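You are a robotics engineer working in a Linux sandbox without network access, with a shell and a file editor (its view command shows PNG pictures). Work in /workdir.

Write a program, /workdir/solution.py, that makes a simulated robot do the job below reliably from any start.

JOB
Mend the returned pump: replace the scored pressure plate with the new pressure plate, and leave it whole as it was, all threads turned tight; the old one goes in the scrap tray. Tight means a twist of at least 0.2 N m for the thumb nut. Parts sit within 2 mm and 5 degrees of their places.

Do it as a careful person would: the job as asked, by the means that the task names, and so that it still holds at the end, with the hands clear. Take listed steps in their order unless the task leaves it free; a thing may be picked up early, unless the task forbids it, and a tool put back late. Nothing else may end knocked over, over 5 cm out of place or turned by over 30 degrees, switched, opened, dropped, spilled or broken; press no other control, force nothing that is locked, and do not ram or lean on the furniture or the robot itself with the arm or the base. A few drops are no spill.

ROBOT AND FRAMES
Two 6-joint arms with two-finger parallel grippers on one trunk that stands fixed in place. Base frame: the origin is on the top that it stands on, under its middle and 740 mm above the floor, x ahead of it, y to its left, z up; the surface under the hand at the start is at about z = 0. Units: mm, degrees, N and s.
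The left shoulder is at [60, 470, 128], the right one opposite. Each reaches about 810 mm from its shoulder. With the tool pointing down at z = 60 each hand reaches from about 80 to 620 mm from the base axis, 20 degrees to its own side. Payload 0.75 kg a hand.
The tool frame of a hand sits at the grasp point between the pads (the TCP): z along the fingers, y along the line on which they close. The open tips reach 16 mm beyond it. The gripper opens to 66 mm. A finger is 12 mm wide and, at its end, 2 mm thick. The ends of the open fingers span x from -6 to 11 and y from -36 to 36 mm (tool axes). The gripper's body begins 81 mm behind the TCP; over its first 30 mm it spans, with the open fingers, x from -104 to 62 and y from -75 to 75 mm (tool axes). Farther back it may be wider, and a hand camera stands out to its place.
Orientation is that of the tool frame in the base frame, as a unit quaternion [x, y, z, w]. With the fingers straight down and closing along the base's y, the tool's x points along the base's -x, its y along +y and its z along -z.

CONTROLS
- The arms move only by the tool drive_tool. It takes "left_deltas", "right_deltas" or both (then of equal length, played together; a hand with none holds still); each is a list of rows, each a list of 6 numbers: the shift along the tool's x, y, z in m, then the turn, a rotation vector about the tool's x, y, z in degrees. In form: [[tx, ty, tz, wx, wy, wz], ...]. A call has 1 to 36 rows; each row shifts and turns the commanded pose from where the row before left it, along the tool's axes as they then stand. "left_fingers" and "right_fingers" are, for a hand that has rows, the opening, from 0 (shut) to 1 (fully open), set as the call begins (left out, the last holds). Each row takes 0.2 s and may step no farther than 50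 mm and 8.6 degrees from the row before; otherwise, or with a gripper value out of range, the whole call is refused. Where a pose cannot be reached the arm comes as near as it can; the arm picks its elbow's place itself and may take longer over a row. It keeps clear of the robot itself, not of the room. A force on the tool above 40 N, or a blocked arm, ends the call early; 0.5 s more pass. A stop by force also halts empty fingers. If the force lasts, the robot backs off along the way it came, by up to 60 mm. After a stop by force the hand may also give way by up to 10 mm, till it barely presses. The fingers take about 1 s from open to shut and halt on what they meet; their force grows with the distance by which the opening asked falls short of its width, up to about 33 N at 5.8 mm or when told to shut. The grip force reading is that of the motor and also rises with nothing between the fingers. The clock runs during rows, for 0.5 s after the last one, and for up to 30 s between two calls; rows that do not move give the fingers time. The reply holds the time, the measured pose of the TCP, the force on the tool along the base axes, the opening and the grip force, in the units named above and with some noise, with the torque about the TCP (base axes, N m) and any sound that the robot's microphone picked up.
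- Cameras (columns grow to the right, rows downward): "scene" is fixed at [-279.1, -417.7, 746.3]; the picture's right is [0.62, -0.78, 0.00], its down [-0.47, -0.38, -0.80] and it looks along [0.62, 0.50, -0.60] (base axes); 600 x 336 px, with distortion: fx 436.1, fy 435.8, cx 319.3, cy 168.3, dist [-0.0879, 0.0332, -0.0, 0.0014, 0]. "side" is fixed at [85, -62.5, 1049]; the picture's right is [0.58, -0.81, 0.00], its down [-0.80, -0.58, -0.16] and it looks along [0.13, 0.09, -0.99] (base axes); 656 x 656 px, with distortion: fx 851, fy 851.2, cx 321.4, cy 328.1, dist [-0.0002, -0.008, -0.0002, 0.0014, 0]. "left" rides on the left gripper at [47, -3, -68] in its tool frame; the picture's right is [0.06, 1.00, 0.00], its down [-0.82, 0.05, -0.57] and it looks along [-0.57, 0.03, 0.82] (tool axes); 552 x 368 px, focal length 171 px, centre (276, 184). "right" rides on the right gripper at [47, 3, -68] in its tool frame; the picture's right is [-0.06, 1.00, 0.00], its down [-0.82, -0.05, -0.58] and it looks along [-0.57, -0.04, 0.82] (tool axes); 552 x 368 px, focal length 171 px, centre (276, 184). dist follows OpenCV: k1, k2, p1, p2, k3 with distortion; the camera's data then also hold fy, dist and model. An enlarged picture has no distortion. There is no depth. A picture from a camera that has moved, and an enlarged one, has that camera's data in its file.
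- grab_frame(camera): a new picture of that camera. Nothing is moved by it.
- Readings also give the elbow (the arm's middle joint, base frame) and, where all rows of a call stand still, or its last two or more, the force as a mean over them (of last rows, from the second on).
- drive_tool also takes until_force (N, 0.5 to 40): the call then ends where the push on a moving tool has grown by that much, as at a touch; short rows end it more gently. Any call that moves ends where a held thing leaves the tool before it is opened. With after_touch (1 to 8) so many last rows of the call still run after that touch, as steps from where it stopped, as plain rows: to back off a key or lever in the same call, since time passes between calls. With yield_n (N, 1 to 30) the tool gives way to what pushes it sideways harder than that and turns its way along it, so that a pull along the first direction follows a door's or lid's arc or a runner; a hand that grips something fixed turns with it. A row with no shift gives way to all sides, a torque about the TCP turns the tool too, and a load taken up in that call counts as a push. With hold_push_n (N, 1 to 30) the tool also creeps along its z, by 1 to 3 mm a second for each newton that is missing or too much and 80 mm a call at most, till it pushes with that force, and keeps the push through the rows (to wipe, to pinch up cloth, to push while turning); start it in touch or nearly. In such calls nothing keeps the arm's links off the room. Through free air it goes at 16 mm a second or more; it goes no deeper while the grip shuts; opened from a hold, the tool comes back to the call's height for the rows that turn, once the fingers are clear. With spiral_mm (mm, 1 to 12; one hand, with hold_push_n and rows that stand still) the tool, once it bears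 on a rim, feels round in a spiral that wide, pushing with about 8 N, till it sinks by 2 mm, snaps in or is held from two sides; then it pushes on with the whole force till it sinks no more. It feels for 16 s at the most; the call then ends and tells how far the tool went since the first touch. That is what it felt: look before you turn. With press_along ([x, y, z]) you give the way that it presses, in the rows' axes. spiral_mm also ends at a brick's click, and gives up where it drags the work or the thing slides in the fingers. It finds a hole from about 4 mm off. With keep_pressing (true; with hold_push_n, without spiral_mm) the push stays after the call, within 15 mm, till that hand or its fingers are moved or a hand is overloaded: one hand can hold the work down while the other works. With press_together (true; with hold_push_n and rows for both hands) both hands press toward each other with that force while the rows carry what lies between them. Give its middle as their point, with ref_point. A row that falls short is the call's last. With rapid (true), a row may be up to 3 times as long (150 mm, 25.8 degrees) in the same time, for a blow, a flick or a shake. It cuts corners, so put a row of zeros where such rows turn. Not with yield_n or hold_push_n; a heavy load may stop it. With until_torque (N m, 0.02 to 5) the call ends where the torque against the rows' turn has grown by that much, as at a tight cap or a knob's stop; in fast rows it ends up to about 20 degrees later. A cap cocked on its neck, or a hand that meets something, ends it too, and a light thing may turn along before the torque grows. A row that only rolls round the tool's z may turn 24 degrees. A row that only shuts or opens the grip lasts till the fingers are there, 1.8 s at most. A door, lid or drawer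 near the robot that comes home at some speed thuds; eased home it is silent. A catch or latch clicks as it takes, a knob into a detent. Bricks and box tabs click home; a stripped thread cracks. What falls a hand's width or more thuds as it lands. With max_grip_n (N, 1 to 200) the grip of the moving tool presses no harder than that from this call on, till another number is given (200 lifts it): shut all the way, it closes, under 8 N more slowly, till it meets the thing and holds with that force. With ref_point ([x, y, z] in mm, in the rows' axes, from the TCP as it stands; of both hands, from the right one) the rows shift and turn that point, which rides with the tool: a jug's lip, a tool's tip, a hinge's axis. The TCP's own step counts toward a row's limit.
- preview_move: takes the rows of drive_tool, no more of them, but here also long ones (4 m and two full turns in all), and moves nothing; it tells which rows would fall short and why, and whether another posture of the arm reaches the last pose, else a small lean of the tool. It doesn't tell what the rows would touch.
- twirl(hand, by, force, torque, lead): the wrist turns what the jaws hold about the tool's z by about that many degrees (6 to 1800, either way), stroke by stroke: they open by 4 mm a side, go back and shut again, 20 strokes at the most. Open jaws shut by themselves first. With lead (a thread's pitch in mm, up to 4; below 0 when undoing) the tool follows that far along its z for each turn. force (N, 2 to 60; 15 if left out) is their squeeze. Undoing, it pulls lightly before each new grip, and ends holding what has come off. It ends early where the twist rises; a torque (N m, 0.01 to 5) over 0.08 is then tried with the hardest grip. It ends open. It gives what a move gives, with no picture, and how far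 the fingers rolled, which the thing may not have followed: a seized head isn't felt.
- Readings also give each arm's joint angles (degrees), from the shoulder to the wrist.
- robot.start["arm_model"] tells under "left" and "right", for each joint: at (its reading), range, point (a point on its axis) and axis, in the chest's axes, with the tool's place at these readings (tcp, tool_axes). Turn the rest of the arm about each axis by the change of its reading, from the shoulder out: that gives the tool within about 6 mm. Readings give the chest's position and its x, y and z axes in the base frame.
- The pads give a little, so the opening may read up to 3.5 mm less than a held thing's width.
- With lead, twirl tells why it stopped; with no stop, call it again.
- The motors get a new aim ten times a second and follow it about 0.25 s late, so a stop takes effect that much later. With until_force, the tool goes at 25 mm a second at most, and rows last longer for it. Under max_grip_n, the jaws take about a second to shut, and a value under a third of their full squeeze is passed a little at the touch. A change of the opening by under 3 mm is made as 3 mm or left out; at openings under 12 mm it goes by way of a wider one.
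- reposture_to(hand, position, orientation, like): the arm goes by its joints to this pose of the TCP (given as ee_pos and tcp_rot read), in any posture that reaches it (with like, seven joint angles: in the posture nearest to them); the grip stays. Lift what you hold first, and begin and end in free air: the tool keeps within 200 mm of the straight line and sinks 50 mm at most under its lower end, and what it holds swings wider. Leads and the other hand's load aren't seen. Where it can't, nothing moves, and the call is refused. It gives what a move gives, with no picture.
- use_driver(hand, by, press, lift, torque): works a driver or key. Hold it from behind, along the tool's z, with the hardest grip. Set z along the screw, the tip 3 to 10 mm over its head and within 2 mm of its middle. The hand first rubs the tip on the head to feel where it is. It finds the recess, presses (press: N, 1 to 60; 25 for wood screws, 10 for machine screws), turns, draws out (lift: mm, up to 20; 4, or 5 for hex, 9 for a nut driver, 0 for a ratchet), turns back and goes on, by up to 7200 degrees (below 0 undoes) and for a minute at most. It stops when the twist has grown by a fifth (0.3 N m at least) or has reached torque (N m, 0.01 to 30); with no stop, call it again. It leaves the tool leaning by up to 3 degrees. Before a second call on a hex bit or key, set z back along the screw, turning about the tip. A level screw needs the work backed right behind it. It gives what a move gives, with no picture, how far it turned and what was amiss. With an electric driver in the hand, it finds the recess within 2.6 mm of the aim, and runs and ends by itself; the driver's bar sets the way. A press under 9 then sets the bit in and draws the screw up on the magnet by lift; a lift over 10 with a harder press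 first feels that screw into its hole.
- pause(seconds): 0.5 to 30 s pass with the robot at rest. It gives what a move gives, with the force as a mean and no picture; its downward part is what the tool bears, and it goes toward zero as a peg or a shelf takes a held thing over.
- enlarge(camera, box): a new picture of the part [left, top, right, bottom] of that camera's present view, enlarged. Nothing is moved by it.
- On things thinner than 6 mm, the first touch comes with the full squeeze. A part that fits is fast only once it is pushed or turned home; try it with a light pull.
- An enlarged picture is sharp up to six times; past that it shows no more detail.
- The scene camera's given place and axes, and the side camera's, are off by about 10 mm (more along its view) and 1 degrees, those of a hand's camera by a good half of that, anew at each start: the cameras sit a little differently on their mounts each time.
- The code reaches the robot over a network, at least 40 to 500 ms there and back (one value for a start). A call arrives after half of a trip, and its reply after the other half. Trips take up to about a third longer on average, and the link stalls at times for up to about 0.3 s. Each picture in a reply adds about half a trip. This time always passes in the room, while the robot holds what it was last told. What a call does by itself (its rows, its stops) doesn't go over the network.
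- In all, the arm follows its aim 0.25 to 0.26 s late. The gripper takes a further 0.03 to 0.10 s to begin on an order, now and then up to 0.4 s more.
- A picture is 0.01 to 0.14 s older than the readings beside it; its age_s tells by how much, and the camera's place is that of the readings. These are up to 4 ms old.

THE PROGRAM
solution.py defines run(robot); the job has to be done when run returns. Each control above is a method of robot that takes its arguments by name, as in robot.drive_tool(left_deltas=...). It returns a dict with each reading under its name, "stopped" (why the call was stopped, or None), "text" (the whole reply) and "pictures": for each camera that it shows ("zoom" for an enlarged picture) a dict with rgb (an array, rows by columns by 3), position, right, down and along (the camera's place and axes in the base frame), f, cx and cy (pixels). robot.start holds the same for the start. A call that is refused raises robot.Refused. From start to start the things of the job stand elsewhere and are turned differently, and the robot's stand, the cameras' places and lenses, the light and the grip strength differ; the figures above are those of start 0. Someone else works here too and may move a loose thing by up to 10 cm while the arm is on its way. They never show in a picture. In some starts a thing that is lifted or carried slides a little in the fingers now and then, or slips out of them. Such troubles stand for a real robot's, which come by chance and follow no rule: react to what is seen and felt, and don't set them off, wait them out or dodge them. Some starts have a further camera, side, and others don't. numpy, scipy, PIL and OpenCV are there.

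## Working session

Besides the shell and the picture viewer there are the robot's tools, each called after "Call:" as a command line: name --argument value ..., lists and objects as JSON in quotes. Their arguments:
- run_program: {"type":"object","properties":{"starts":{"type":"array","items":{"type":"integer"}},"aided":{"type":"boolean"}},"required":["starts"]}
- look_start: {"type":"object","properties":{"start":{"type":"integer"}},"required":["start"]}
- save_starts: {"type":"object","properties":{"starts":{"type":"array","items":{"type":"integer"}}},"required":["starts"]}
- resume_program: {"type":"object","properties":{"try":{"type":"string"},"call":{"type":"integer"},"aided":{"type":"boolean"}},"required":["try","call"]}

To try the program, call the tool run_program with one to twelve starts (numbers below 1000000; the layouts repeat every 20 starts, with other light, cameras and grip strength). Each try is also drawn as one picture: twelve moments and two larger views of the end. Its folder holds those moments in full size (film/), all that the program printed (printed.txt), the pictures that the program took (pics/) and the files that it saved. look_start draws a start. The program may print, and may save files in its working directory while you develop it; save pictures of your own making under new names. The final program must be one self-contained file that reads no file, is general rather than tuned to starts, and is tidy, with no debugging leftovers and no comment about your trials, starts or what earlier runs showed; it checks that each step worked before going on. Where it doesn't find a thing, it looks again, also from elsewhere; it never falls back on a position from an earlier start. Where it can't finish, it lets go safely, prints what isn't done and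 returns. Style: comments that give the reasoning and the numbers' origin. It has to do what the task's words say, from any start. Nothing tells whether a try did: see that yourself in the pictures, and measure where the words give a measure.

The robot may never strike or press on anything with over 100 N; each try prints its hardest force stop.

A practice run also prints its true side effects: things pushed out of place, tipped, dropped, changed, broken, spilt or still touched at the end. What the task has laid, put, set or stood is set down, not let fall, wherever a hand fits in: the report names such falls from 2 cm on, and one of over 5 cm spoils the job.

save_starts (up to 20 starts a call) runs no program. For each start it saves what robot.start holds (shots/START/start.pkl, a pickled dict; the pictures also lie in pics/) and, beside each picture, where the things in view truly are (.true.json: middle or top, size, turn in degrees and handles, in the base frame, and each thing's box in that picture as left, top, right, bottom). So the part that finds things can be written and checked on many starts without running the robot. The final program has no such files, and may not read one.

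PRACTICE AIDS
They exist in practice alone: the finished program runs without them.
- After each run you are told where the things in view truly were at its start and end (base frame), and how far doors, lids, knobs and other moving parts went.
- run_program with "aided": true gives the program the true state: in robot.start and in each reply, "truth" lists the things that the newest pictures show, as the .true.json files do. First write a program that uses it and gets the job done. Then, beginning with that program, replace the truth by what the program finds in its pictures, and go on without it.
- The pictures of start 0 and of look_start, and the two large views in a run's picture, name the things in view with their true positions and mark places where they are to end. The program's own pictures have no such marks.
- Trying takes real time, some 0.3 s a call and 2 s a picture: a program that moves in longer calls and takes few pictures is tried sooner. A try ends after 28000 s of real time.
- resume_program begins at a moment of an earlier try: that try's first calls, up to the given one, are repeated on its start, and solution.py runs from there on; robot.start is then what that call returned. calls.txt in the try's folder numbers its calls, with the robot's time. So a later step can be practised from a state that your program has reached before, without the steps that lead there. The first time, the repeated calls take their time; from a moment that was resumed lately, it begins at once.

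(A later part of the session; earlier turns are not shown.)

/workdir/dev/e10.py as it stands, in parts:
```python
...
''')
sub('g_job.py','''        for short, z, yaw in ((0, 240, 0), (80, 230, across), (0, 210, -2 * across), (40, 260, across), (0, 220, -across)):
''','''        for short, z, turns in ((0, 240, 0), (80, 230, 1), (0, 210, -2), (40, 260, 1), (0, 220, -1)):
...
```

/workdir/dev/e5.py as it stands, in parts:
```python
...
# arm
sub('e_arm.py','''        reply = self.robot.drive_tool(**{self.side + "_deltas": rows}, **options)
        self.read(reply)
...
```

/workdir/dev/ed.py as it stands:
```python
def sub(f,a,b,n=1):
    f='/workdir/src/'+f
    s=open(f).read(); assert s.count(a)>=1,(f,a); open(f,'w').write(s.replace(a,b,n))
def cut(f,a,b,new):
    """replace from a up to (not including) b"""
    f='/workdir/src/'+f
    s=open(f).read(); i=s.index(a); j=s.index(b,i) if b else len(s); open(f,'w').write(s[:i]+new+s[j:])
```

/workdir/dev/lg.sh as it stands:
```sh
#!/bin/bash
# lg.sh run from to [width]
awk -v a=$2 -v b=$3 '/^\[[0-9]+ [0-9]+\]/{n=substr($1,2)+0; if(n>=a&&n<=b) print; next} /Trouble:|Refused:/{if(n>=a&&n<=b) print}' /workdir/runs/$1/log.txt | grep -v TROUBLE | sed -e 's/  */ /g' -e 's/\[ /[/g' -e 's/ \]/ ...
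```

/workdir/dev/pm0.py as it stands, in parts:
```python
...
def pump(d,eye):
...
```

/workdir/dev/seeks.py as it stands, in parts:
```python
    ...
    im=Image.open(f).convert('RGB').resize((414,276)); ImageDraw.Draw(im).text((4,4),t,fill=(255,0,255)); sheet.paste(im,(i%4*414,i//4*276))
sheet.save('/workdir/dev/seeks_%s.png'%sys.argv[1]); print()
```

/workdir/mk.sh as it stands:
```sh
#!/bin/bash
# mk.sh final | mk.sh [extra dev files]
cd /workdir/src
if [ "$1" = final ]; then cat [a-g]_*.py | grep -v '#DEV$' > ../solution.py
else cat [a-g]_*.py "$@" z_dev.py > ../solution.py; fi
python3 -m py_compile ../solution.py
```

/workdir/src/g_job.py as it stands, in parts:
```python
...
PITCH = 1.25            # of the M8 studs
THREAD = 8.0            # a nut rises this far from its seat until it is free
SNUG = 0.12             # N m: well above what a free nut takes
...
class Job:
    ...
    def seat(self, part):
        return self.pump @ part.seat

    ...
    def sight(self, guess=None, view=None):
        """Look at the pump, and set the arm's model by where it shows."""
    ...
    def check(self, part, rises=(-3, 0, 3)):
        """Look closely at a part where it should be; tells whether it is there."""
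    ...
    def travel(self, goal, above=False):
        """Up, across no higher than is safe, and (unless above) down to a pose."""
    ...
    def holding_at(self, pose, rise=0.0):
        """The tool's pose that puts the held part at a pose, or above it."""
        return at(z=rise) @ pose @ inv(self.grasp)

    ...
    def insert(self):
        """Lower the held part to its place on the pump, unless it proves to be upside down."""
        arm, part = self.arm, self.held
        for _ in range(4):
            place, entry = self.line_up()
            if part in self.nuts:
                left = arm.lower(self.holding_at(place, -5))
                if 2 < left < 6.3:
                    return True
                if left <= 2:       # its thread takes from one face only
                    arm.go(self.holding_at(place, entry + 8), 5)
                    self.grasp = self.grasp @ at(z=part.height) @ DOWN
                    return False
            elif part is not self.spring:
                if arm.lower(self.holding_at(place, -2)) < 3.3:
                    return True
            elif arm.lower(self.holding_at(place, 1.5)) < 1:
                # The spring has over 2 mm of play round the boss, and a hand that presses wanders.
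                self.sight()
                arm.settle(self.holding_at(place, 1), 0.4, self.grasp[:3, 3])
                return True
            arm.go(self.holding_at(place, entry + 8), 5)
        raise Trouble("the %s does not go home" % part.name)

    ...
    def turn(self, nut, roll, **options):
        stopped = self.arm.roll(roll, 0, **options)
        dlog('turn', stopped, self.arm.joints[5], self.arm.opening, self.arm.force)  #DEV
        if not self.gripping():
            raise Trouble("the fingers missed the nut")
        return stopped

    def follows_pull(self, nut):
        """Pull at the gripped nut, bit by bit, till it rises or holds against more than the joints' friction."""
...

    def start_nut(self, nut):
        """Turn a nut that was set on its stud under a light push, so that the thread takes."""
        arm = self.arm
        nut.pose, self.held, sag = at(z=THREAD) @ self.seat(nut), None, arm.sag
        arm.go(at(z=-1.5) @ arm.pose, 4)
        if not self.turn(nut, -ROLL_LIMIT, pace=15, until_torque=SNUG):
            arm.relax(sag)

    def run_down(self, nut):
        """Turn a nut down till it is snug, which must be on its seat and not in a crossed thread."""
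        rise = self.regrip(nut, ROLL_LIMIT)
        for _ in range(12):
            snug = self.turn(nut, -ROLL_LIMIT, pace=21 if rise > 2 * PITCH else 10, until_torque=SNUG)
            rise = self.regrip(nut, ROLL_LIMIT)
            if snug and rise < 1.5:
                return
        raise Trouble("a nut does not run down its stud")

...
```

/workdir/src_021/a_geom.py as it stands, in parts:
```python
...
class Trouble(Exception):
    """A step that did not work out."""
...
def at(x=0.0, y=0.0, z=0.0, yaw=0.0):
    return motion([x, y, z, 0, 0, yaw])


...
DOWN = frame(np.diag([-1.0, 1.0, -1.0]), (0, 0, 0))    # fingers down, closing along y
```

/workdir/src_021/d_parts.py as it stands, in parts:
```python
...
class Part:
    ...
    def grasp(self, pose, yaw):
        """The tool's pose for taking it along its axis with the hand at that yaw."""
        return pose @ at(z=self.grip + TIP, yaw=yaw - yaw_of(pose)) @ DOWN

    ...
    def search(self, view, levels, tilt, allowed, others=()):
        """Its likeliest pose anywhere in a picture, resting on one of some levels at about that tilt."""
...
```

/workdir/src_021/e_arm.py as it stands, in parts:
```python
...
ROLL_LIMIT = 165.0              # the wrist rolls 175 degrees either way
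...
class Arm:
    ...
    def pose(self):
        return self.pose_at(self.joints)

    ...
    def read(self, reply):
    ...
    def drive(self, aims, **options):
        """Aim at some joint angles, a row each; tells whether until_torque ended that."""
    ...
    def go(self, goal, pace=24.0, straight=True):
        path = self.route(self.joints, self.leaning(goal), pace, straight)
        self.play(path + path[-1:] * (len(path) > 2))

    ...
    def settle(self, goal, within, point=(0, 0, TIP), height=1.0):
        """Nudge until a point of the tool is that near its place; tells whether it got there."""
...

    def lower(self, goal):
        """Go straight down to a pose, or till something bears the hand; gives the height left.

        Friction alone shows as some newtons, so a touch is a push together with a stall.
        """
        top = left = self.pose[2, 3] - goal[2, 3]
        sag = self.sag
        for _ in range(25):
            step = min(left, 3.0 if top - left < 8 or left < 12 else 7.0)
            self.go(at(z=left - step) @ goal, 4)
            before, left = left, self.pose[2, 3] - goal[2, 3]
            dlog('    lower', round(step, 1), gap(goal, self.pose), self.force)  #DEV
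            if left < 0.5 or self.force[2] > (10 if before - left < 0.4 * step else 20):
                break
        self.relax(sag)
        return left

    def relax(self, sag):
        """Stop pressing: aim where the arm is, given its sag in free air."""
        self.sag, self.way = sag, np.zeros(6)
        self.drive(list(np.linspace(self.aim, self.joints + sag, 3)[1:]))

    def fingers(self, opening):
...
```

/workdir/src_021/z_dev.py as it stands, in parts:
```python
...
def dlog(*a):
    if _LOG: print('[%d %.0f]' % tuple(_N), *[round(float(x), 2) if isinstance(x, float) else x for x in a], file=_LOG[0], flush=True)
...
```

```bash
cd /workdir && python3 - <<'EOF'
import pickle,numpy as np,glob,re
np.set_printoptions(precision=1,suppress=True,linewidth=200)
R=[]
for d in sorted(glob.glob('runs/0[12][7802]_start*')):
    if d[5:8] not in('017','018','020','022'): continue
    L=open(d+'/log.txt').read().split('\n'); C=None
    for i,l in enumerate(L[:-2]):
        j=i+1+('>>' in L[i+1])
        if ' lower ' in l and ' turn ' in L[j]:
            C=C or pickle.load(open(d+'/calls.pkl','rb'))['calls']
            a=int(l[1:].split()[0]); b=int(L[j][1:].split()[0])
            side='left' if 'left_deltas' in C[a-1][1] else 'right'
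            left=float(re.search(r'lower [\d.]+ \[(.*?)\]',l)[1].split()[2])
            z=[C[k-1][2][side+'_ee_pos'][2] for k in range(a,b+2)]
            R.append((d[5:],a,np.r_[left-5,np.array(z[1:5])-z[0]],L[j].split()[3]))
A=np.array([r[2] for r in R]); print(len(A),'cols: touch-THREAD, relax, push, turn, relax')
for p in (0,5,50,95,100): print(p,np.percentile(A,p,axis=0), np.percentile(A[:,0]+A[:,4],p).round(1))
for r in R:
    if r[2][1:].max()>0.6 or r[2][4]>-0.4 or r[3]=='True': print(*r)
EOF
```

```text
92 cols: touch-THREAD, relax, push, turn, relax
0 [-1.3 -0.2 -0.3 -1.9 -1.9] -2.7
5 [-0.8 -0.1 -0.1 -1.6 -1.6] -2.2
50 [-0.3  0.   0.  -1.2 -1.2] -1.5
95 [ 0.3  0.2  0.2 -0.4 -0.4] -0.3
100 [0.6 1.2 2.5 4.9 9.2] 8.9
017_start46 708 [ 0.3  0.  -0.1  0.1  0.1] False
018_start57 582 [-0.1 -0.1 -0.1 -0.4 -0.3] False
020_start79 517 [-0.3  1.1  0.9  3.8  5.8] False
022_start103 485 [-0.3  0.   2.5  4.9  9.2] False
022_start103 552 [-0.3  1.2  2.1  2.2  2.2] False
```

```bash
cd /workdir && cat > /tmp/e3.py <<'EOF'
import sys; sys.path.insert(0,'/workdir/dev')
from ed import *
sub('e_arm.py','''    def lower(self, goal):
        """Go straight down to a pose, or till something bears the hand; gives the height left.
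''','''    def lower(self, goal, ease=1.0):
        """Go straight down to a pose, or till something bears the hand, and ease off; gives the height left.
''')
sub('e_arm.py','''        self.relax(sag)
        return left

    def relax(self, sag):
        """Stop pressing: aim where the arm is, given its sag in free air."""
        self.sag, self.way = sag, np.zeros(6)
        self.drive(list(np.linspace(self.aim, self.joints + sag, 3)[1:]))
''','''        self.relax(sag, ease)
        return left

    def relax(self, sag, ease=1.0):
        """Stop pressing, wholly or by a share: aim where the arm is, given its sag in free air."""
        self.sag, self.way = sag, np.zeros(6)
        self.drive([self.aim + share * (self.joints + sag - self.aim) for share in (ease / 2, ease)])
''')
sub('g_job.py','''                left = arm.lower(self.holding_at(place, -5))
''','''                left = arm.lower(self.holding_at(place, -5), ease=0.25)     # the thread needs a push to take
''')
cut('g_job.py','    def start_nut(self, nut):','    def run_down(self, nut):','''    def start_nut(self, nut):
        """Turn a nut that is being pushed onto its stud, and keep hold of it unless the thread takes."""
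        arm = self.arm
        nut.pose, self.held, sag = at(z=THREAD) @ self.seat(nut), None, arm.sag
        level = arm.pose[2, 3]
        if not self.turn(nut, -ROLL_LIMIT, pace=15, until_torque=SNUG):
            arm.relax(sag)
        drawn_down = level - arm.pose[2, 3] > PITCH / 2
        dlog('started', level - arm.pose[2, 3])  #DEV
        if not drawn_down and self.follows_pull(nut):
            self.held = nut
            raise Trouble("a nut's thread does not take")

''')
EOF
python3 /tmp/e3.py && ./mk.sh
```

```text
(no output)
```

Call:
run_program --starts '[103,79,107,110,117,119,121,123,108,109,111,113]' --aided true

```text
start 103: the program ran to its end; ended at 1335 s after 893 calls; force stops 0; side effects: none; picture: runs/023_start103/film.png
truly, at the start (base frame, mm): new pressure plate middle [158.0, 26.0, 15.0], turned -27.0 degrees; pump cover middle [315.0, 50.0, 97.0], turned -90.0 degrees; thumb nut middle [315.0, 102.0, 115.0], turned -90.0 degrees; thumb nut middle [315.0, -2.0, 115.0], turned -90.0 degrees; scrap top [370.0, -240.0, 4.0], turned -90.0 degrees; leaflet middle [520.0, 116.0, 133.0], turned -75.0 degrees; scrap tray middle [370.0, -240.0, 14.0], turned -90.0 degrees
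truly, at the end (base frame, mm): new pressure plate middle [315.0, 50.0, 81.0], turned -90.0 degrees; pump cover middle [315.0, 50.0, 97.0], turned -90.0 degrees; thumb nut middle [315.0, 102.0, 115.0], turned 14.0 degrees; thumb nut middle [315.0, -2.0, 115.0], turned 3.0 degrees; scored pressure plate middle [370.0, -240.0, 19.0], turned 42.0 degrees; scrap top [371.0, -240.0, 4.0], turned -90.0 degrees; scrap tray middle [371.0, -240.0, 14.0], turned -90.0 degrees
The pump is mended, and the scored plate is in the scrap tray.

start 79: the program ran to its end; ended at 1478 s after 1054 calls; force stops 0; side effects: none; picture: runs/023_start79/film.png
truly, at the start (base frame, mm): new pressure plate middle [177.0, -29.0, 15.0], turned 165.0 degrees; pump cover middle [315.0, 50.0, 97.0], turned -90.0 degrees; thumb nut middle [315.0, 102.0, 115.0], turned -90.0 degrees; thumb nut middle [315.0, -2.0, 115.0], turned -90.0 degrees; scrap top [381.0, -119.0, 4.0], turned -123.0 degrees; scrap tray middle [381.0, -119.0, 14.0], turned -123.0 degrees; leaflet middle [619.0, 74.0, 133.0], turned -80.0 degrees
truly, at the end (base frame, mm): new pressure plate middle [315.0, 50.0, 81.0], turned 90.0 degrees; pump cover middle [315.0, 50.0, 97.0], turned -90.0 degrees; thumb nut middle [315.0, 102.0, 115.0], turned -1.0 degrees; thumb nut middle [315.0, -2.0, 115.0], turned 1.0 degrees; scored pressure plate middle [381.0, -117.0, 19.0], turned -30.0 degrees; scrap top [383.0, -117.0, 4.0], turned -123.0 degrees
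The pump is mended, and the scored plate is in the scrap tray.

start 107: the program ran to its end; ended at 1568 s after 922 calls; force stops 0; side effects: none; picture: runs/023_start107/film.png
truly, at the start (base frame, mm): new pressure plate middle [178.0, -71.0, 15.0], turned -33.0 degrees; pump cover middle [265.0, 100.0, 97.0], turned -90.0 degrees; thumb nut middle [265.0, 152.0, 115.0], turned -90.0 degrees; thumb nut middle [265.0, 48.0, 115.0], turned -90.0 degrees; scrap top [320.0, -190.0, 4.0], turned -90.0 degrees; leaflet middle [472.0, 147.0, 133.0], turned -75.0 degrees; scrap tray middle [320.0, -190.0, 14.0], turned -90.0 degrees
truly, at the end (base frame, mm): new pressure plate middle [265.0, 100.0, 81.0], turned -90.0 degrees; pump cover middle [266.0, 100.0, 97.0], turned -90.0 degrees; thumb nut middle [265.0, 152.0, 115.0], turned 8.0 degrees; thumb nut middle [265.0, 48.0, 115.0], turned 3.0 degrees; scored pressure plate middle [320.0, -189.0, 19.0], turned -147.0 degrees; scrap top [320.0, -190.0, 4.0], turned -90.0 degrees; scrap tray middle [320.0, -190.0, 14.0], turned -90.0 degrees; low stacking crate middle [610.0, -390.0, 55.0], turned -91.0 degrees; leaflet middle [472.0, 147.0, 133.0], turned -75.0 degrees
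The pump is mended, and the scored plate is in the scrap tray.

start 110: the program ran to its end; ended at 1983 s after 1211 calls; force stops 0; side effects: none; picture: runs/023_start110/film.png
truly, at the start (base frame, mm): new pressure plate middle [398.0, -77.0, 15.0], turned 142.0 degrees; pump cover middle [315.0, 50.0, 97.0], turned -90.0 degrees; thumb nut middle [315.0, 102.0, 115.0], turned -90.0 degrees; thumb nut middle [315.0, -2.0, 115.0], turned -90.0 degrees; scrap top [370.0, -240.0, 4.0], turned -90.0 degrees; scrap tray middle [370.0, -240.0, 14.0], turned -90.0 degrees; leaflet middle [606.0, 65.0, 133.0], turned -104.0 degrees
truly, at the end (base frame, mm): new pressure plate middle [315.0, 50.0, 81.0], turned 90.0 degrees; pump cover middle [315.0, 49.0, 97.0], turned -90.0 degrees; thumb nut middle [315.0, 102.0, 115.0], turned 8.0 degrees; thumb nut middle [315.0, -2.0, 115.0], turned -3.0 degrees; scored pressure plate middle [369.0, -240.0, 19.0], turned -149.0 degrees; scrap top [371.0, -240.0, 4.0], turned -90.0 degrees; scrap tray middle [371.0, -240.0, 14.0], turned -90.0 degrees
The pump is mended, and the scored plate is in the scrap tray.

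start 117: the program ran to its end; ended at 1645 s after 1049 calls; force stops 0; side effects: none; picture: runs/023_start117/film.png
truly, at the start (base frame, mm): new pressure plate middle [192.0, -94.0, 15.0], turned -104.0 degrees; pump cover middle [315.0, 50.0, 97.0], turned -90.0 degrees; thumb nut middle [315.0, 102.0, 115.0], turned -90.0 degrees; thumb nut middle [315.0, -2.0, 115.0], turned -90.0 degrees; scrap top [358.0, -126.0, 4.0], turned 79.0 degrees; scrap tray middle [358.0, -126.0, 14.0], turned 79.0 degrees; leaflet middle [589.0, 47.0, 133.0], turned -84.0 degrees
truly, at the end (base frame, mm): new pressure plate middle [315.0, 50.0, 81.0], turned -90.0 degrees; pump cover middle [315.0, 49.0, 97.0], turned -90.0 degrees; thumb nut middle [315.0, 102.0, 115.0], turned 8.0 degrees; thumb nut middle [315.0, -2.0, 115.0], turned 2.0 degrees; scored pressure plate middle [359.0, -125.0, 19.0], turned -149.0 degrees; scrap top [359.0, -125.0, 4.0], turned 79.0 degrees; scrap tray middle [359.0, -125.0, 14.0], turned 79.0 degrees
The pump is mended, and the scored plate is in the scrap tray.

start 119: the program ran to its end; ended at 1686 s after 1083 calls; force stops 0; side effects: none; picture: runs/023_start119/film.png
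truly, at the start (base frame, mm): new pressure plate middle [177.0, -29.0, 15.0], turned 165.0 degrees; pump cover middle [315.0, 50.0, 97.0], turned -90.0 degrees; thumb nut middle [315.0, 102.0, 115.0], turned -90.0 degrees; thumb nut middle [315.0, -2.0, 115.0], turned -90.0 degrees; scrap top [381.0, -119.0, 4.0], turned -123.0 degrees; scrap tray middle [381.0, -119.0, 14.0], turned -123.0 degrees; leaflet middle [619.0, 74.0, 133.0], turned -80.0 degrees
truly, at the end (base frame, mm): new pressure plate middle [315.0, 50.0, 81.0], turned 90.0 degrees; pump cover middle [315.0, 49.0, 97.0], turned -90.0 degrees; thumb nut middle [315.0, 102.0, 115.0], turned -4.0 degrees; thumb nut middle [315.0, -2.0, 115.0], turned 0.0 degrees; scored pressure plate middle [381.0, -118.0, 19.0], turned -149.0 degrees; scrap top [381.0, -118.0, 4.0], turned -123.0 degrees
The pump is mended, and the scored plate is in the scrap tray.

start 121: the program ran to its end; ended at 1780 s after 1055 calls; force stops 0; side effects: none; picture: runs/023_start121/film.png
truly, at the start (base frame, mm): new pressure plate middle [144.0, -186.0, 15.0], turned -94.0 degrees; pump cover middle [315.0, 50.0, 97.0], turned -90.0 degrees; thumb nut middle [315.0, 102.0, 115.0], turned -90.0 degrees; thumb nut middle [315.0, -2.0, 115.0], turned -90.0 degrees; scrap top [370.0, -240.0, 4.0], turned -90.0 degrees; scrap tray middle [370.0, -240.0, 14.0], turned -90.0 degrees; leaflet middle [550.0, 62.0, 133.0], turned -99.0 degrees
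truly, at the end (base frame, mm): new pressure plate middle [315.0, 50.0, 81.0], turned 90.0 degrees; pump cover middle [316.0, 50.0, 97.0], turned -90.0 degrees; thumb nut middle [315.0, 102.0, 115.0], turned 10.0 degrees; thumb nut middle [315.0, -2.0, 115.0], turned 0.0 degrees; scored pressure plate middle [371.0, -240.0, 19.0], turned -33.0 degrees; scrap top [370.0, -240.0, 4.0], turned -90.0 degrees; scrap tray middle [370.0, -240.0, 14.0], turned -90.0 degrees; low stacking crate middle [660.0, 540.0, 55.0], turned -90.0 degrees
The pump is mended, and the scored plate is in the scrap tray.

start 123: the program ran to its end; ended at 1492 s after 1035 calls; force stops 0; side effects: none; picture: runs/023_start123/film.png
truly, at the start (base frame, mm): new pressure plate middle [158.0, 26.0, 15.0], turned -27.0 degrees; pump cover middle [315.0, 50.0, 97.0], turned -90.0 degrees; thumb nut middle [315.0, 102.0, 115.0], turned -90.0 degrees; thumb nut middle [315.0, -2.0, 115.0], turned -90.0 degrees; scrap top [370.0, -240.0, 4.0], turned -90.0 degrees; leaflet middle [520.0, 116.0, 133.0], turned -75.0 degrees; scrap tray middle [370.0, -240.0, 14.0], turned -90.0 degrees
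truly, at the end (base frame, mm): new pressure plate middle [315.0, 50.0, 81.0], turned -90.0 degrees; pump cover middle [315.0, 49.0, 97.0], turned -90.0 degrees; thumb nut middle [315.0, 102.0, 115.0], turned 14.0 degrees; thumb nut middle [315.0, -2.0, 115.0], turned -5.0 degrees; scored pressure plate middle [370.0, -240.0, 19.0], turned -31.0 degrees; scrap top [370.0, -240.0, 4.0], turned -90.0 degrees; scrap tray middle [370.0, -240.0, 14.0], turned -90.0 degrees
The pump is mended, and the scored plate is in the scrap tray.

start 108: the program ran to its end; ended at 1690 s after 938 calls; force stops 0; side effects: none; picture: runs/023_start108/film.png
truly, at the start (base frame, mm): new pressure plate middle [119.0, 120.0, 15.0], turned 159.0 degrees; pump cover middle [265.0, 150.0, 97.0], turned -90.0 degrees; thumb nut middle [265.0, 202.0, 115.0], turned -90.0 degrees; thumb nut middle [265.0, 98.0, 115.0], turned -90.0 degrees; scrap top [273.0, -62.0, 4.0], turned -70.0 degrees; low stacking crate middle [610.0, -340.0, 55.0], turned -91.0 degrees; leaflet middle [562.0, 111.0, 133.0], turned -100.0 degrees
truly, at the end (base frame, mm): new pressure plate middle [265.0, 150.0, 81.0], turned 90.0 degrees; pump cover middle [266.0, 150.0, 97.0], turned -90.0 degrees; thumb nut middle [265.0, 202.0, 115.0], turned 17.0 degrees; thumb nut middle [265.0, 98.0, 115.0], turned -14.0 degrees; scored pressure plate middle [273.0, -61.0, 19.0], turned -149.0 degrees; scrap top [273.0, -61.0, 4.0], turned -70.0 degrees
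The pump is mended, and the scored plate is in the scrap tray.

start 109: the program ran to its end; ended at 1700 s after 1038 calls; force stops 0; side effects: none; picture: runs/023_start109/film.png
truly, at the start (base frame, mm): new pressure plate middle [98.0, 124.0, 15.0], turned 119.0 degrees; pump cover middle [315.0, 150.0, 97.0], turned -90.0 degrees; thumb nut middle [315.0, 202.0, 115.0], turned -90.0 degrees; thumb nut middle [315.0, 98.0, 115.0], turned -90.0 degrees; scrap top [370.0, -140.0, 4.0], turned -90.0 degrees
truly, at the end (base frame, mm): new pressure plate middle [315.0, 150.0, 81.0], turned 90.0 degrees; pump cover middle [315.0, 150.0, 97.0], turned -90.0 degrees; thumb nut middle [315.0, 202.0, 115.0], turned -87.0 degrees; thumb nut middle [315.0, 98.0, 115.0], turned -3.0 degrees; scored pressure plate middle [372.0, -138.0, 19.0], turned -34.0 degrees; scrap top [370.0, -140.0, 4.0], turned -90.0 degrees
The pump is mended, and the scored plate is in the scrap tray.

start 111: the program ran to its end; ended at 1521 s after 922 calls; force stops 0; side effects: none; picture: runs/023_start111/film.png
truly, at the start (base frame, mm): new pressure plate middle [140.0, 16.0, 15.0], turned -127.0 degrees; pump cover middle [215.0, 150.0, 97.0], turned -90.0 degrees; thumb nut middle [215.0, 202.0, 115.0], turned -90.0 degrees; thumb nut middle [215.0, 98.0, 115.0], turned -90.0 degrees; scrap top [270.0, -140.0, 4.0], turned -90.0 degrees; leaflet middle [501.0, 148.0, 133.0], turned -98.0 degrees; low stacking crate middle [560.0, -340.0, 55.0], turned -91.0 degrees
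truly, at the end (base frame, mm): new pressure plate middle [215.0, 150.0, 81.0], turned 90.0 degrees; pump cover middle [215.0, 150.0, 97.0], turned -90.0 degrees; thumb nut middle [215.0, 202.0, 115.0], turned 5.0 degrees; thumb nut middle [215.0, 98.0, 115.0], turned 2.0 degrees; scored pressure plate middle [279.0, -138.0, 19.0], turned -32.0 degrees; scrap top [271.0, -139.0, 4.0], turned -90.0 degrees; scrap tray middle [271.0, -139.0, 14.0], turned -90.0 degrees; leaflet middle [501.0, 148.0, 133.0], turned -98.0 degrees; low stacking crate middle [560.0, -340.0, 55.0], turned -91.0 degrees
The pump is mended, and the scored plate is in the scrap tray.

start 113: the program ran to its end; ended at 1491 s after 1005 calls; force stops 0; side effects: none; picture: runs/023_start113/film.png
truly, at the start (base frame, mm): new pressure plate middle [158.0, 117.0, 15.0], turned 145.0 degrees; pump cover middle [315.0, 100.0, 97.0], turned -90.0 degrees; thumb nut middle [315.0, 152.0, 115.0], turned -90.0 degrees; thumb nut middle [315.0, 48.0, 115.0], turned -90.0 degrees; scrap top [332.0, -55.0, 4.0], turned 90.0 degrees; leaflet middle [580.0, 67.0, 133.0], turned -82.0 degrees; scrap tray middle [332.0, -55.0, 14.0], turned 90.0 degrees
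truly, at the end (base frame, mm): new pressure plate middle [315.0, 100.0, 81.0], turned 90.0 degrees; pump cover middle [315.0, 100.0, 97.0], turned -90.0 degrees; thumb nut middle [315.0, 152.0, 115.0], turned -32.0 degrees; thumb nut middle [315.0, 48.0, 115.0], turned 10.0 degrees; scored pressure plate middle [333.0, -55.0, 19.0], turned 166.0 degrees; scrap top [333.0, -54.0, 4.0], turned 90.0 degrees
The pump is mended, and the scored plate is in the scrap tray.
```

```bash
cd /workdir && cp final_021.py solution.py && cp -r src src_023 && python3 dev/sm.py 023 | grep -v ': measure' | cut -c1-130; grep -h '\] started' runs/023_*/log.txt | awk '{printf "%s ",$NF}'
```

```text
023_start79 calls 1054 unsettled 0 torque [0.26, 0.31, 0.28, 0.33]
023_start103 calls 893 unsettled 0 torque [0.17, 0.3, 0.3]
023_start107 calls 922 unsettled 0 torque [0.31, 0.34]
023_start108 calls 938 unsettled 0 torque [0.17, 0.33, 0.3]
023_start109 calls 1038 unsettled 0 torque [0.21, 0.35, 0.2, 0.35]
023_start110 calls 1211 unsettled 0 torque [0.26, 0.29, 0.3, 0.29, 0.33]
023_start111 calls 922 unsettled 0 torque [0.31, 0.24, 0.32]
023_start113 calls 1005 unsettled 0 torque [0.32, 0.2, 0.34]
  276 scored plate tray: check scored plate 0.0 [0, 0, 0, 0, 0, 0] 
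023_start117 calls 1049 unsettled 0 torque [0.29, 0.31, 0.27, 0.35]
023_start119 calls 1083 unsettled 0 torque [0.27, 0.3, 0.21, 0.39]
  362 plate spring pump: the plate spring does not sit right
023_start121 calls 1055 unsettled 1 torque [0.27, 0.32, 0.27, 0.31]
023_start123 calls 1035 unsettled 0 torque [0.25, 0.32, 0.3]
  271 scored plate tray: check scored plate 0.0 [0, 0, 0, 0, 0, 0] 
  311 scored plate tray: stopped in row 5 (right hand): the held thing left the tool
  481 cover pump: stopped in row 8 (left hand): the held thing left the tool
1.49 1.39 1.37 1.24 1.6 1.1 1.47 1.34 1.1 1.68 1.61 1.59 1.49 1.51 1.27 1.58 1.29 1.6 1.21 1.08 0.89 2.57 1.6 1.6 
```

```bash
cd /workdir && dev/lg.sh 023_start119 354 363 130 | tail -9; python3 - <<'EOF'
import pickle,numpy as np,glob,re
np.set_printoptions(precision=1,suppress=True,linewidth=200)
R={}
for d in sorted(glob.glob('runs/02[023]_start*')):
    D=pickle.load(open(d+'/calls.pkl','rb'))
    c=[t for t in D['start']['truth'] if t['name']=='pump cover']
    if not c: continue
    c=np.array(c[0]['centre']); last={}
    L=open(d+'/log.txt').read(); cov=int(re.findall(r'\[(\d+) \d+\] sits cover',L)[-1])
    for i,(n,k,r) in enumerate(D['calls'],1):
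        for t in r.get('truth') or []:
            if t['name'] in('backing ring','plate spring') and 'centre' in t: last[t['name']]=(i-cov,np.hypot(*(np.array(t['centre'])-c)[:2]),t['centre'][2],t['tilt'])
    for k,v in last.items(): R.setdefault(k,[]).append(v)
for k,v in R.items():
    v=np.array(v); print(k,len(v),'(call rel. to cover seated, off mm, z, tilt) min',v.min(0),'median',np.median(v,0),'max',v.max(0))
EOF
./mk.sh final && md5sum solution.py && cp solution.py final_024.py && grep -c 'dlog\|DEV\|truth\|open(\|pickle' solution.py; awk 'length>120' solution.py | wc -l; python3 -m pyflakes solution.py 2>&1 | head -3
```

```text
358 settle 0.4 True 8 [-1.3 1.2 -2.9] -> [0.1 0.3 0 0.1 -0.5 -0.]
361 sight 0.71 361 [-0.1 0.1 0 0 -0.1 0.2]
362 check plate spring 362 0.61 [0 0.9 -1.1 3.7 -1.1 -0.1] T:[-0.2 0.1 -0.] z82 y-87 t0
362 sits plate spring [-0.2 0.5 -0.1 3.6 -0.6 -0.1]
<run_path>.Trouble: the plate spring does not sit right
backing ring 36 (call rel. to cover seated, off mm, z, tilt) min [-74.   0.  93.   0.] median [-39.5   0.5  93.    0. ] max [-25.    1.4  93.    0. ]
plate spring 36 (call rel. to cover seated, off mm, z, tilt) min [-74.   0.  82.   0.] median [-40.5   1.   82.    0. ] max [-25.   2.  82.   0.]
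07b37ecc0f250e09d9e375f20acdf251  solution.py
0
0
python3.13: No module named pyflakes
```

```bash
cd /workdir && cat > dev/spr.py <<'EOF'
import pickle,numpy as np,glob,re,sys
np.set_printoptions(precision=1,suppress=True,linewidth=200)
for d in sorted(g for a in sys.argv[1:] for g in glob.glob('runs/%s_start*'%a)):
    D=pickle.load(open(d+'/calls.pkl','rb'))
    c=np.array([t for t in D['start']['truth'] if t['name']=='pump cover'][0]['centre'])
    L=open(d+'/log.txt').read(); m=re.findall(r'\[(\d+) \d+\] sits plate spring \[(.*?)\]',L)[-1]; a=int(m[0]); seen=[float(x) for x in m[1].split()[:2]]
    seq=[];first=None
    for i,(n,k,r) in enumerate(D['calls'],1):
        for t in r.get('truth') or []:
            if t['name']=='plate spring' and 'centre' in t:
                o=tuple(int(v) for v in (np.array(t['centre'])-c)[:2]); first=first or o
                if i>=a and (not seq or seq[-1][1]!=o): seq.append((i-a,o))
    if np.hypot(*seq[-1][1])>1.1 or len(seq)>1 or np.hypot(*seen)>0.9: print(d[5:],'orig',first,'seen',seen,'true',seq)
EOF
python3 dev/spr.py 020 022 023; grep -n 'SPRING' src/b_shapes.py
```

```text
020_start71 orig (0, 0) seen [-0.6, 0.7] true [(0, (0, 1)), (22, (0, 0))]
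020_start74 orig (0, 0) seen [-0.1, 0.0] true [(0, (0, 0)), (22, (-1, 0)), (23, (-1, 1)), (24, (-1, 0))]
020_start79 orig (0, 0) seen [0.1, 0.4] true [(0, (0, 0)), (38, (0, 1)), (41, (0, 0))]
020_start81 orig (0, 0) seen [-0.7, -0.0] true [(0, (-1, 0)), (22, (0, 0))]
020_start83 orig (0, 0) seen [0.0, -0.2] true [(0, (0, 0)), (26, (1, -1))]
022_start100 orig (0, 0) seen [-0.1, 0.3] true [(0, (0, 0)), (34, (0, 1))]
022_start102 orig (0, 0) seen [0.3, -0.0] true [(0, (0, 0)), (22, (1, -1))]
022_start106 orig (0, 0) seen [-0.2, 0.0] true [(0, (0, 0)), (26, (0, 1))]
022_start92 orig (0, 0) seen [0.4, -0.4] true [(0, (0, 0)), (38, (0, -1))]
022_start96 orig (0, 0) seen [-0.2, 0.1] true [(0, (0, 0)), (27, (0, -1))]
022_start97 orig (0, 0) seen [0.6, 0.3] true [(0, (1, 0)), (21, (0, 1)), (24, (0, 0))]
022_start98 orig (0, 0) seen [0.4, 0.5] true [(0, (0, 0)), (25, (1, 0))]
022_start99 orig (0, 0) seen [0.0, -0.7] true [(0, (0, -1)), (25, (0, -2))]
023_start103 orig (0, 0) seen [0.7, -0.5] true [(0, (1, -1)), (22, (1, 0)), (29, (1, -1))]
023_start107 orig (0, 0) seen [0.4, 0.4] true [(0, (0, 0)), (26, (1, 0))]
023_start108 orig (0, 0) seen [0.1, 0.4] true [(0, (0, 0)), (19, (0, 1)), (21, (0, 0))]
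023_start111 orig (0, 0) seen [-0.4, -0.5] true [(0, (0, 0)), (25, (0, -1))]
023_start113 orig (0, 0) seen [-0.3, 0.5] true [(0, (0, 0)), (24, (-1, 1))]
023_start119 orig (0, 0) seen [-0.0, 0.4] true [(0, (0, 0)), (29, (0, -1))]
023_start121 orig (0, 0) seen [-0.1, 0.1] true [(0, (0, 0)), (21, (0, -1))]
023_start79 orig (0, 0) seen [0.1, 0.1] true [(0, (0, 0)), (29, (0, -1))]
92:SPRING_HEIGHT = 14.2
142:SPRING = Coil(15.5, 1.42, SPRING_HEIGHT)
```

```bash
cd /workdir && grep -n -A1 '^RING' src/b_shapes.py; grep -n 'PLATE_FACE, \|PLATE_TOP =' src/b_shapes.py | head -2; dev/lg.sh 022_start99 1 2000 140 | awk '/===== backing ring pump/{p=1} /===== cover pump/{p=0} p' | tail -12; cat src/x_drop.py | head -12
```

```text
140:RING = Shape([circle(r, z, 48) for r, z in ((20, 0.8), (20, 7.2), (19.2, 8), (13.2, 8), (12.4, 7.2), (12.4, 0.8))],
141-             [], [(0, 0, 20, 0.8, 7.2, 12.4)])
91:PLATE_FACE, PLATE_TOP = 9.0, 30.4
143:PLATE_BODY = [(0, 0, 29, 0, PLATE_FACE), (0, 0, 12, PLATE_FACE, PLATE_TOP - 1.5)]
402 measure backing ring 402 0.85 38.4 [0 0 0 0 0 -0.] [-0.6 0 16.4 0 0.2 60.3] T:[-0.7 0 1.3] z112 y-90 t0
404 settle 1.5 True 2 [1.8 1 -7.9] -> [-0.8 -0.2 0.7 0.2 0.1 0.3]
405 sight 0.78 405 [0.4 -0.2 0.2 0 0 -0.1]
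406 measure backing ring 406 0.83 38.4 [0 0 0 0 -0.1 -0.] [-0.6 0.1 16.4 0 0.2 60.3] T:[0.2 0 0.9] z104 y-90 t0
409 settle 0.4 True 3 [-1.2 0.1 -2.5] -> [0.4 -0.2 0.9 -0.2 -0.5 -0.1]
410 lower 3 [-0.5 0.7 9.8 0 0.4 0.1] [3.4 -5.7 0.3]
411 lower 3 [0.5 -0.1 7.3 -0.2 0 0.3] [0.5 -0.3 1.6]
412 lower 3 [-0.2 0.4 3.7 0.3 -0.2 -0.3] [-0.7 -0.9 1.6]
413 lower 3 [0 -0.4 2.6 -0.2 -0.3 -0.1] [0.2 -0.8 12.7]
417 sight 0.77 417 [-0.3 0.2 -0.1 0.1 0 0.1]
418 check backing ring 418 0.79 [-0.3 0.4 0 0 0.3 -0.] T:[-0.2 -0.1 0.9] z93 y-90 t0
418 sits backing ring [-0.2 -0.1 0.7 -0.2 0.1 -0.1]


# ---- development only: staged drops
_DROP = dict(armed=False, rng=None, p=0.6)
_play, _bring = Arm.play, Job.persist
def _persist(s, step, *a):
    if _DROP['rng'] is None: _DROP['rng'] = np.random.default_rng(int(abs(s.robot.start['left_ee_pos'][0] * 10 + s.robot.start['left_wrist_force'][2] * 1000) + 7 * int(s.robot.start['pictures']['left']['rgb'].sum())))
    _DROP['armed'] = bool(a) and _DROP['rng'].random() < _DROP['p']
    return _bring(s, step, *a)
Job.persist = _persist
def _pl(s, path, **o):
    job, rng = _JOB[0] if _JOB else None, _DROP['rng']
```

```bash
cd /workdir && cat > /tmp/e4.py <<'EOF'
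import sys; sys.path.insert(0,'/workdir/dev')
from ed import *
cut('g_job.py','            elif part is not self.spring:','            arm.go(self.holding_at(place, entry + 8), 5)\n        raise Trouble("the %s does not go home"','''            elif part is self.spring:
                # It has over 2 mm of play round the boss, and a hand that presses wanders.
                if arm.lower(self.holding_at(place, 1.5)) < 1:
                    self.sight()
                    arm.settle(self.holding_at(place, 1), 0.4, self.grasp[:3, 3])
                    return True
            elif part is self.ring:
                # Pressed home it would drag the spring aside; the boss guides it the last bit.
                if arm.lower(self.holding_at(place, 2)) < 1.5:
                    return True
            elif arm.lower(self.holding_at(place, -2)) < 3.3:
                return True
''')
EOF
python3 /tmp/e4.py && cat > src/x_lift.py <<'EOF'


# ---- development only: take the cover off again to see what lies under it
_plan = Job.plan
Job.plan = lambda s: _plan(s)[:-2] + [(s.cover, "bench"), (s.ring, "look")]
_bring0 = Job.bring
def _br(s, part, target):
    if target != "look": return _bring0(s, part, target)
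    s.travel(at(*s.pump[:2, 3], 150) @ DOWN); s.sight(); s.check(part)
Job.bring = _br
EOF
./mk.sh x_lift.py
```

```text
(no output)
```

Call:
run_program --starts '[99,83,102,113,112,114,115,126]' --aided true

```text
start 99: the program ran to its end; ended at 873 s after 502 calls; force stops 0; side effects: none; picture: runs/024_start99/film.png
truly, at the start (base frame, mm): new pressure plate middle [177.0, -29.0, 15.0], turned 165.0 degrees; pump cover middle [315.0, 50.0, 97.0], turned -90.0 degrees; thumb nut middle [315.0, 102.0, 115.0], turned -90.0 degrees; thumb nut middle [315.0, -2.0, 115.0], turned -90.0 degrees; scrap top [381.0, -119.0, 4.0], turned -123.0 degrees; scrap tray middle [381.0, -119.0, 14.0], turned -123.0 degrees; leaflet middle [619.0, 74.0, 133.0], turned -80.0 degrees
truly, at the end (base frame, mm): new pressure plate middle [315.0, 50.0, 81.0], turned 90.0 degrees; plate spring middle [315.0, 50.0, 82.0], turned -44.0 degrees; backing ring middle [315.0, 50.0, 93.0], turned -89.0 degrees; pump cover middle [370.0, 320.0, 31.0], turned -89.0 degrees; thumb nut middle [221.0, 185.0, 8.0], turned -61.0 degrees; thumb nut middle [312.0, 214.0, 8.0], turned -61.0 degrees; scored pressure plate middle [381.0, -117.0, 19.0], turned -149.0 degrees; scrap top [381.0, -119.0, 4.0], turned -123.0 degrees; scrap tray middle [381.0, -119.0, 14.0], turned -123.0 degrees
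The pump is mended, and the scored plate is in the scrap tray.

start 83: the program ran to its end; ended at 857 s after 471 calls; force stops 0; side effects: none; picture: runs/024_start83/film.png
truly, at the start (base frame, mm): new pressure plate middle [158.0, 26.0, 15.0], turned -27.0 degrees; pump cover middle [315.0, 50.0, 97.0], turned -90.0 degrees; thumb nut middle [315.0, 102.0, 115.0], turned -90.0 degrees; thumb nut middle [315.0, -2.0, 115.0], turned -90.0 degrees; scrap top [370.0, -240.0, 4.0], turned -90.0 degrees; scrap tray middle [370.0, -240.0, 14.0], turned -90.0 degrees; leaflet middle [520.0, 116.0, 133.0], turned -75.0 degrees
truly, at the end (base frame, mm): new pressure plate middle [315.0, 50.0, 81.0], turned -91.0 degrees; plate spring middle [315.0, 50.0, 82.0], turned -93.0 degrees; backing ring middle [315.0, 50.0, 93.0], turned -91.0 degrees; pump cover middle [269.0, 307.0, 31.0], turned -92.0 degrees; thumb nut middle [236.0, 188.0, 8.0], turned -62.0 degrees; thumb nut middle [175.0, 129.0, 8.0], turned -32.0 degrees; scored pressure plate middle [370.0, -240.0, 19.0], turned -46.0 degrees; scrap top [370.0, -240.0, 4.0], turned -90.0 degrees; scrap tray middle [370.0, -240.0, 14.0], turned -90.0 degrees
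The pump is mended, and the scored plate is in the scrap tray.

start 102: the program ran to its end; ended at 796 s after 513 calls; force stops 0; side effects: none; picture: runs/024_start102/film.png
truly, at the start (base frame, mm): new pressure plate middle [188.0, -16.0, 15.0], turned 76.0 degrees; pump cover middle [315.0, 100.0, 97.0], turned -90.0 degrees; thumb nut middle [315.0, 152.0, 115.0], turned -90.0 degrees; thumb nut middle [315.0, 48.0, 115.0], turned -90.0 degrees; scrap top [370.0, -190.0, 4.0], turned -90.0 degrees; scrap tray middle [370.0, -190.0, 14.0], turned -90.0 degrees; leaflet middle [562.0, 173.0, 133.0], turned -93.0 degrees
truly, at the end (base frame, mm): new pressure plate middle [315.0, 100.0, 81.0], turned 90.0 degrees; plate spring middle [315.0, 100.0, 82.0], turned -84.0 degrees; backing ring middle [315.0, 100.0, 93.0], turned -90.0 degrees; pump cover middle [328.0, 384.0, 31.0], turned -89.0 degrees; thumb nut middle [226.0, 232.0, 8.0], turned -59.0 degrees; thumb nut middle [315.0, 263.0, 8.0], turned -59.0 degrees; scored pressure plate middle [370.0, -189.0, 19.0], turned -133.0 degrees; scrap top [371.0, -190.0, 4.0], turned -90.0 degrees; scrap tray middle [371.0, -190.0, 14.0], turned -90.0 degrees
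The pump is mended, and the scored plate is in the scrap tray.

start 113: the program ran to its end; ended at 793 s after 472 calls; force stops 0; side effects: none; picture: runs/024_start113/film.png
truly, at the start (base frame, mm): new pressure plate middle [158.0, 117.0, 15.0], turned 145.0 degrees; pump cover middle [315.0, 100.0, 97.0], turned -90.0 degrees; thumb nut middle [315.0, 152.0, 115.0], turned -90.0 degrees; thumb nut middle [315.0, 48.0, 115.0], turned -90.0 degrees; scrap top [332.0, -55.0, 4.0], turned 90.0 degrees; leaflet middle [580.0, 67.0, 133.0], turned -82.0 degrees; scrap tray middle [332.0, -55.0, 14.0], turned 90.0 degrees
truly, at the end (base frame, mm): new pressure plate middle [315.0, 100.0, 81.0], turned 90.0 degrees; plate spring middle [314.0, 100.0, 82.0], turned -88.0 degrees; backing ring middle [315.0, 100.0, 93.0], turned -89.0 degrees; pump cover middle [304.0, 348.0, 31.0], turned -89.0 degrees; thumb nut middle [228.0, 230.0, 8.0], turned -60.0 degrees; thumb nut middle [364.0, 244.0, 8.0], turned -29.0 degrees; scored pressure plate middle [332.0, -55.0, 19.0], turned 166.0 degrees; scrap top [333.0, -54.0, 4.0], turned 90.0 degrees
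The pump is mended, and the scored plate is in the scrap tray.

start 112: the program ran to its end; ended at 830 s after 450 calls; force stops 0; side effects: none; picture: runs/024_start112/film.png
truly, at the start (base frame, mm): new pressure plate middle [309.0, 172.0, 15.0], turned -119.0 degrees; pump cover middle [265.0, 50.0, 97.0], turned -90.0 degrees; thumb nut middle [265.0, 102.0, 115.0], turned -90.0 degrees; thumb nut middle [265.0, -2.0, 115.0], turned -90.0 degrees; scrap top [207.0, -159.0, 4.0], turned -55.0 degrees; scrap tray middle [207.0, -159.0, 14.0], turned -55.0 degrees; leaflet middle [521.0, 82.0, 133.0], turned -87.0 degrees
truly, at the end (base frame, mm): new pressure plate middle [265.0, 50.0, 81.0], turned -90.0 degrees; plate spring middle [265.0, 50.0, 82.0], turned -89.0 degrees; backing ring middle [265.0, 49.0, 93.0], turned -60.0 degrees; pump cover middle [293.0, 323.0, 31.0], turned -89.0 degrees; thumb nut middle [175.0, 186.0, 8.0], turned -60.0 degrees; thumb nut middle [234.0, 218.0, 8.0], turned -58.0 degrees; scored pressure plate middle [206.0, -158.0, 19.0], turned -118.0 degrees; scrap top [207.0, -159.0, 4.0], turned -55.0 degrees; scrap tray middle [207.0, -159.0, 14.0], turned -55.0 degrees; low stacking crate middle [610.0, -440.0, 55.0], turned -91.0 degrees
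The pump is mended, and the scored plate is in the scrap tray.

start 114: the program ran to its end; ended at 856 s after 502 calls; force stops 0; side effects: none; picture: runs/024_start114/film.png
truly, at the start (base frame, mm): new pressure plate middle [125.0, 169.0, 15.0], turned -122.0 degrees; pump cover middle [315.0, 150.0, 97.0], turned -90.0 degrees; thumb nut middle [315.0, 202.0, 115.0], turned -90.0 degrees; thumb nut middle [315.0, 98.0, 115.0], turned -90.0 degrees; scrap top [370.0, -140.0, 4.0], turned -90.0 degrees; low stacking crate middle [660.0, 640.0, 55.0], turned -90.0 degrees; leaflet middle [597.0, 136.0, 133.0], turned -78.0 degrees
truly, at the end (base frame, mm): new pressure plate middle [315.0, 150.0, 81.0], turned -90.0 degrees; plate spring middle [314.0, 151.0, 82.0], turned 150.0 degrees; backing ring middle [314.0, 151.0, 93.0], turned -90.0 degrees; pump cover middle [148.0, 193.0, 31.0], turned -89.0 degrees; thumb nut middle [237.0, 286.0, 8.0], turned -63.0 degrees; thumb nut middle [309.0, 318.0, 8.0], turned -59.0 degrees; scored pressure plate middle [371.0, -138.0, 19.0], turned 166.0 degrees; scrap top [372.0, -138.0, 4.0], turned -90.0 degrees; scrap tray middle [372.0, -138.0, 14.0], turned -90.0 degrees
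The pump is mended, and the scored plate is in the scrap tray.

start 115: the program ran to its end; ended at 769 s after 452 calls; force stops 0; side effects: none; picture: runs/024_start115/film.png
truly, at the start (base frame, mm): new pressure plate middle [256.0, 9.0, 15.0], turned -135.0 degrees; pump cover middle [215.0, 150.0, 97.0], turned -90.0 degrees; thumb nut middle [215.0, 202.0, 115.0], turned -90.0 degrees; thumb nut middle [215.0, 98.0, 115.0], turned -90.0 degrees; scrap top [270.0, -140.0, 4.0], turned -90.0 degrees; leaflet middle [448.0, 232.0, 133.0], turned -89.0 degrees; low stacking crate middle [560.0, -340.0, 55.0], turned -91.0 degrees; low stacking crate middle [560.0, 640.0, 55.0], turned -90.0 degrees
truly, at the end (base frame, mm): new pressure plate middle [215.0, 150.0, 81.0], turned 90.0 degrees; plate spring middle [215.0, 150.0, 82.0], turned -120.0 degrees; backing ring middle [215.0, 151.0, 93.0], turned -89.0 degrees; pump cover middle [263.0, 401.0, 31.0], turned -29.0 degrees; thumb nut middle [265.0, 309.0, 8.0], turned 0.0 degrees; thumb nut middle [101.0, 243.0, 8.0], turned -25.0 degrees; scored pressure plate middle [271.0, -140.0, 19.0], turned -149.0 degrees; scrap top [270.0, -139.0, 4.0], turned -90.0 degrees; leaflet middle [448.0, 232.0, 133.0], turned -89.0 degrees; scrap tray middle [270.0, -139.0, 14.0], turned -90.0 degrees; low stacking crate middle [560.0, -340.0, 55.0], turned -91.0 degrees
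The pump is mended, and the scored plate is in the scrap tray.

start 126: the program ran to its end; ended at 914 s after 483 calls; force stops 0; side effects: none; picture: runs/024_start126/film.png
truly, at the start (base frame, mm): new pressure plate middle [261.0, -124.0, 15.0], turned -8.0 degrees; pump cover middle [165.0, 0.0, 97.0], turned -90.0 degrees; thumb nut middle [165.0, 52.0, 115.0], turned -90.0 degrees; thumb nut middle [165.0, -52.0, 115.0], turned -90.0 degrees; scrap top [220.0, -290.0, 4.0], turned -90.0 degrees; leaflet middle [480.0, -58.0, 133.0], turned -104.0 degrees; scrap tray middle [220.0, -290.0, 14.0], turned -90.0 degrees; low stacking crate middle [510.0, -490.0, 55.0], turned -91.0 degrees
truly, at the end (base frame, mm): new pressure plate middle [165.0, 0.0, 81.0], turned -90.0 degrees; plate spring middle [165.0, 0.0, 82.0], turned -92.0 degrees; backing ring middle [165.0, 0.0, 93.0], turned -94.0 degrees; pump cover middle [282.0, 223.0, 31.0], turned -93.0 degrees; thumb nut middle [276.0, 103.0, 8.0], turned -35.0 degrees; thumb nut middle [173.0, 168.0, 8.0], turned -34.0 degrees; scored pressure plate middle [221.0, -289.0, 19.0], turned -32.0 degrees; scrap top [221.0, -289.0, 4.0], turned -90.0 degrees; scrap tray middle [221.0, -289.0, 14.0], turned -90.0 degrees; low stacking crate middle [510.0, 490.0, 55.0], turned -90.0 degrees; low stacking crate middle [510.0, -490.0, 55.0], turned -91.0 degrees
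The pump is mended, and the scored plate is in the scrap tray.
```

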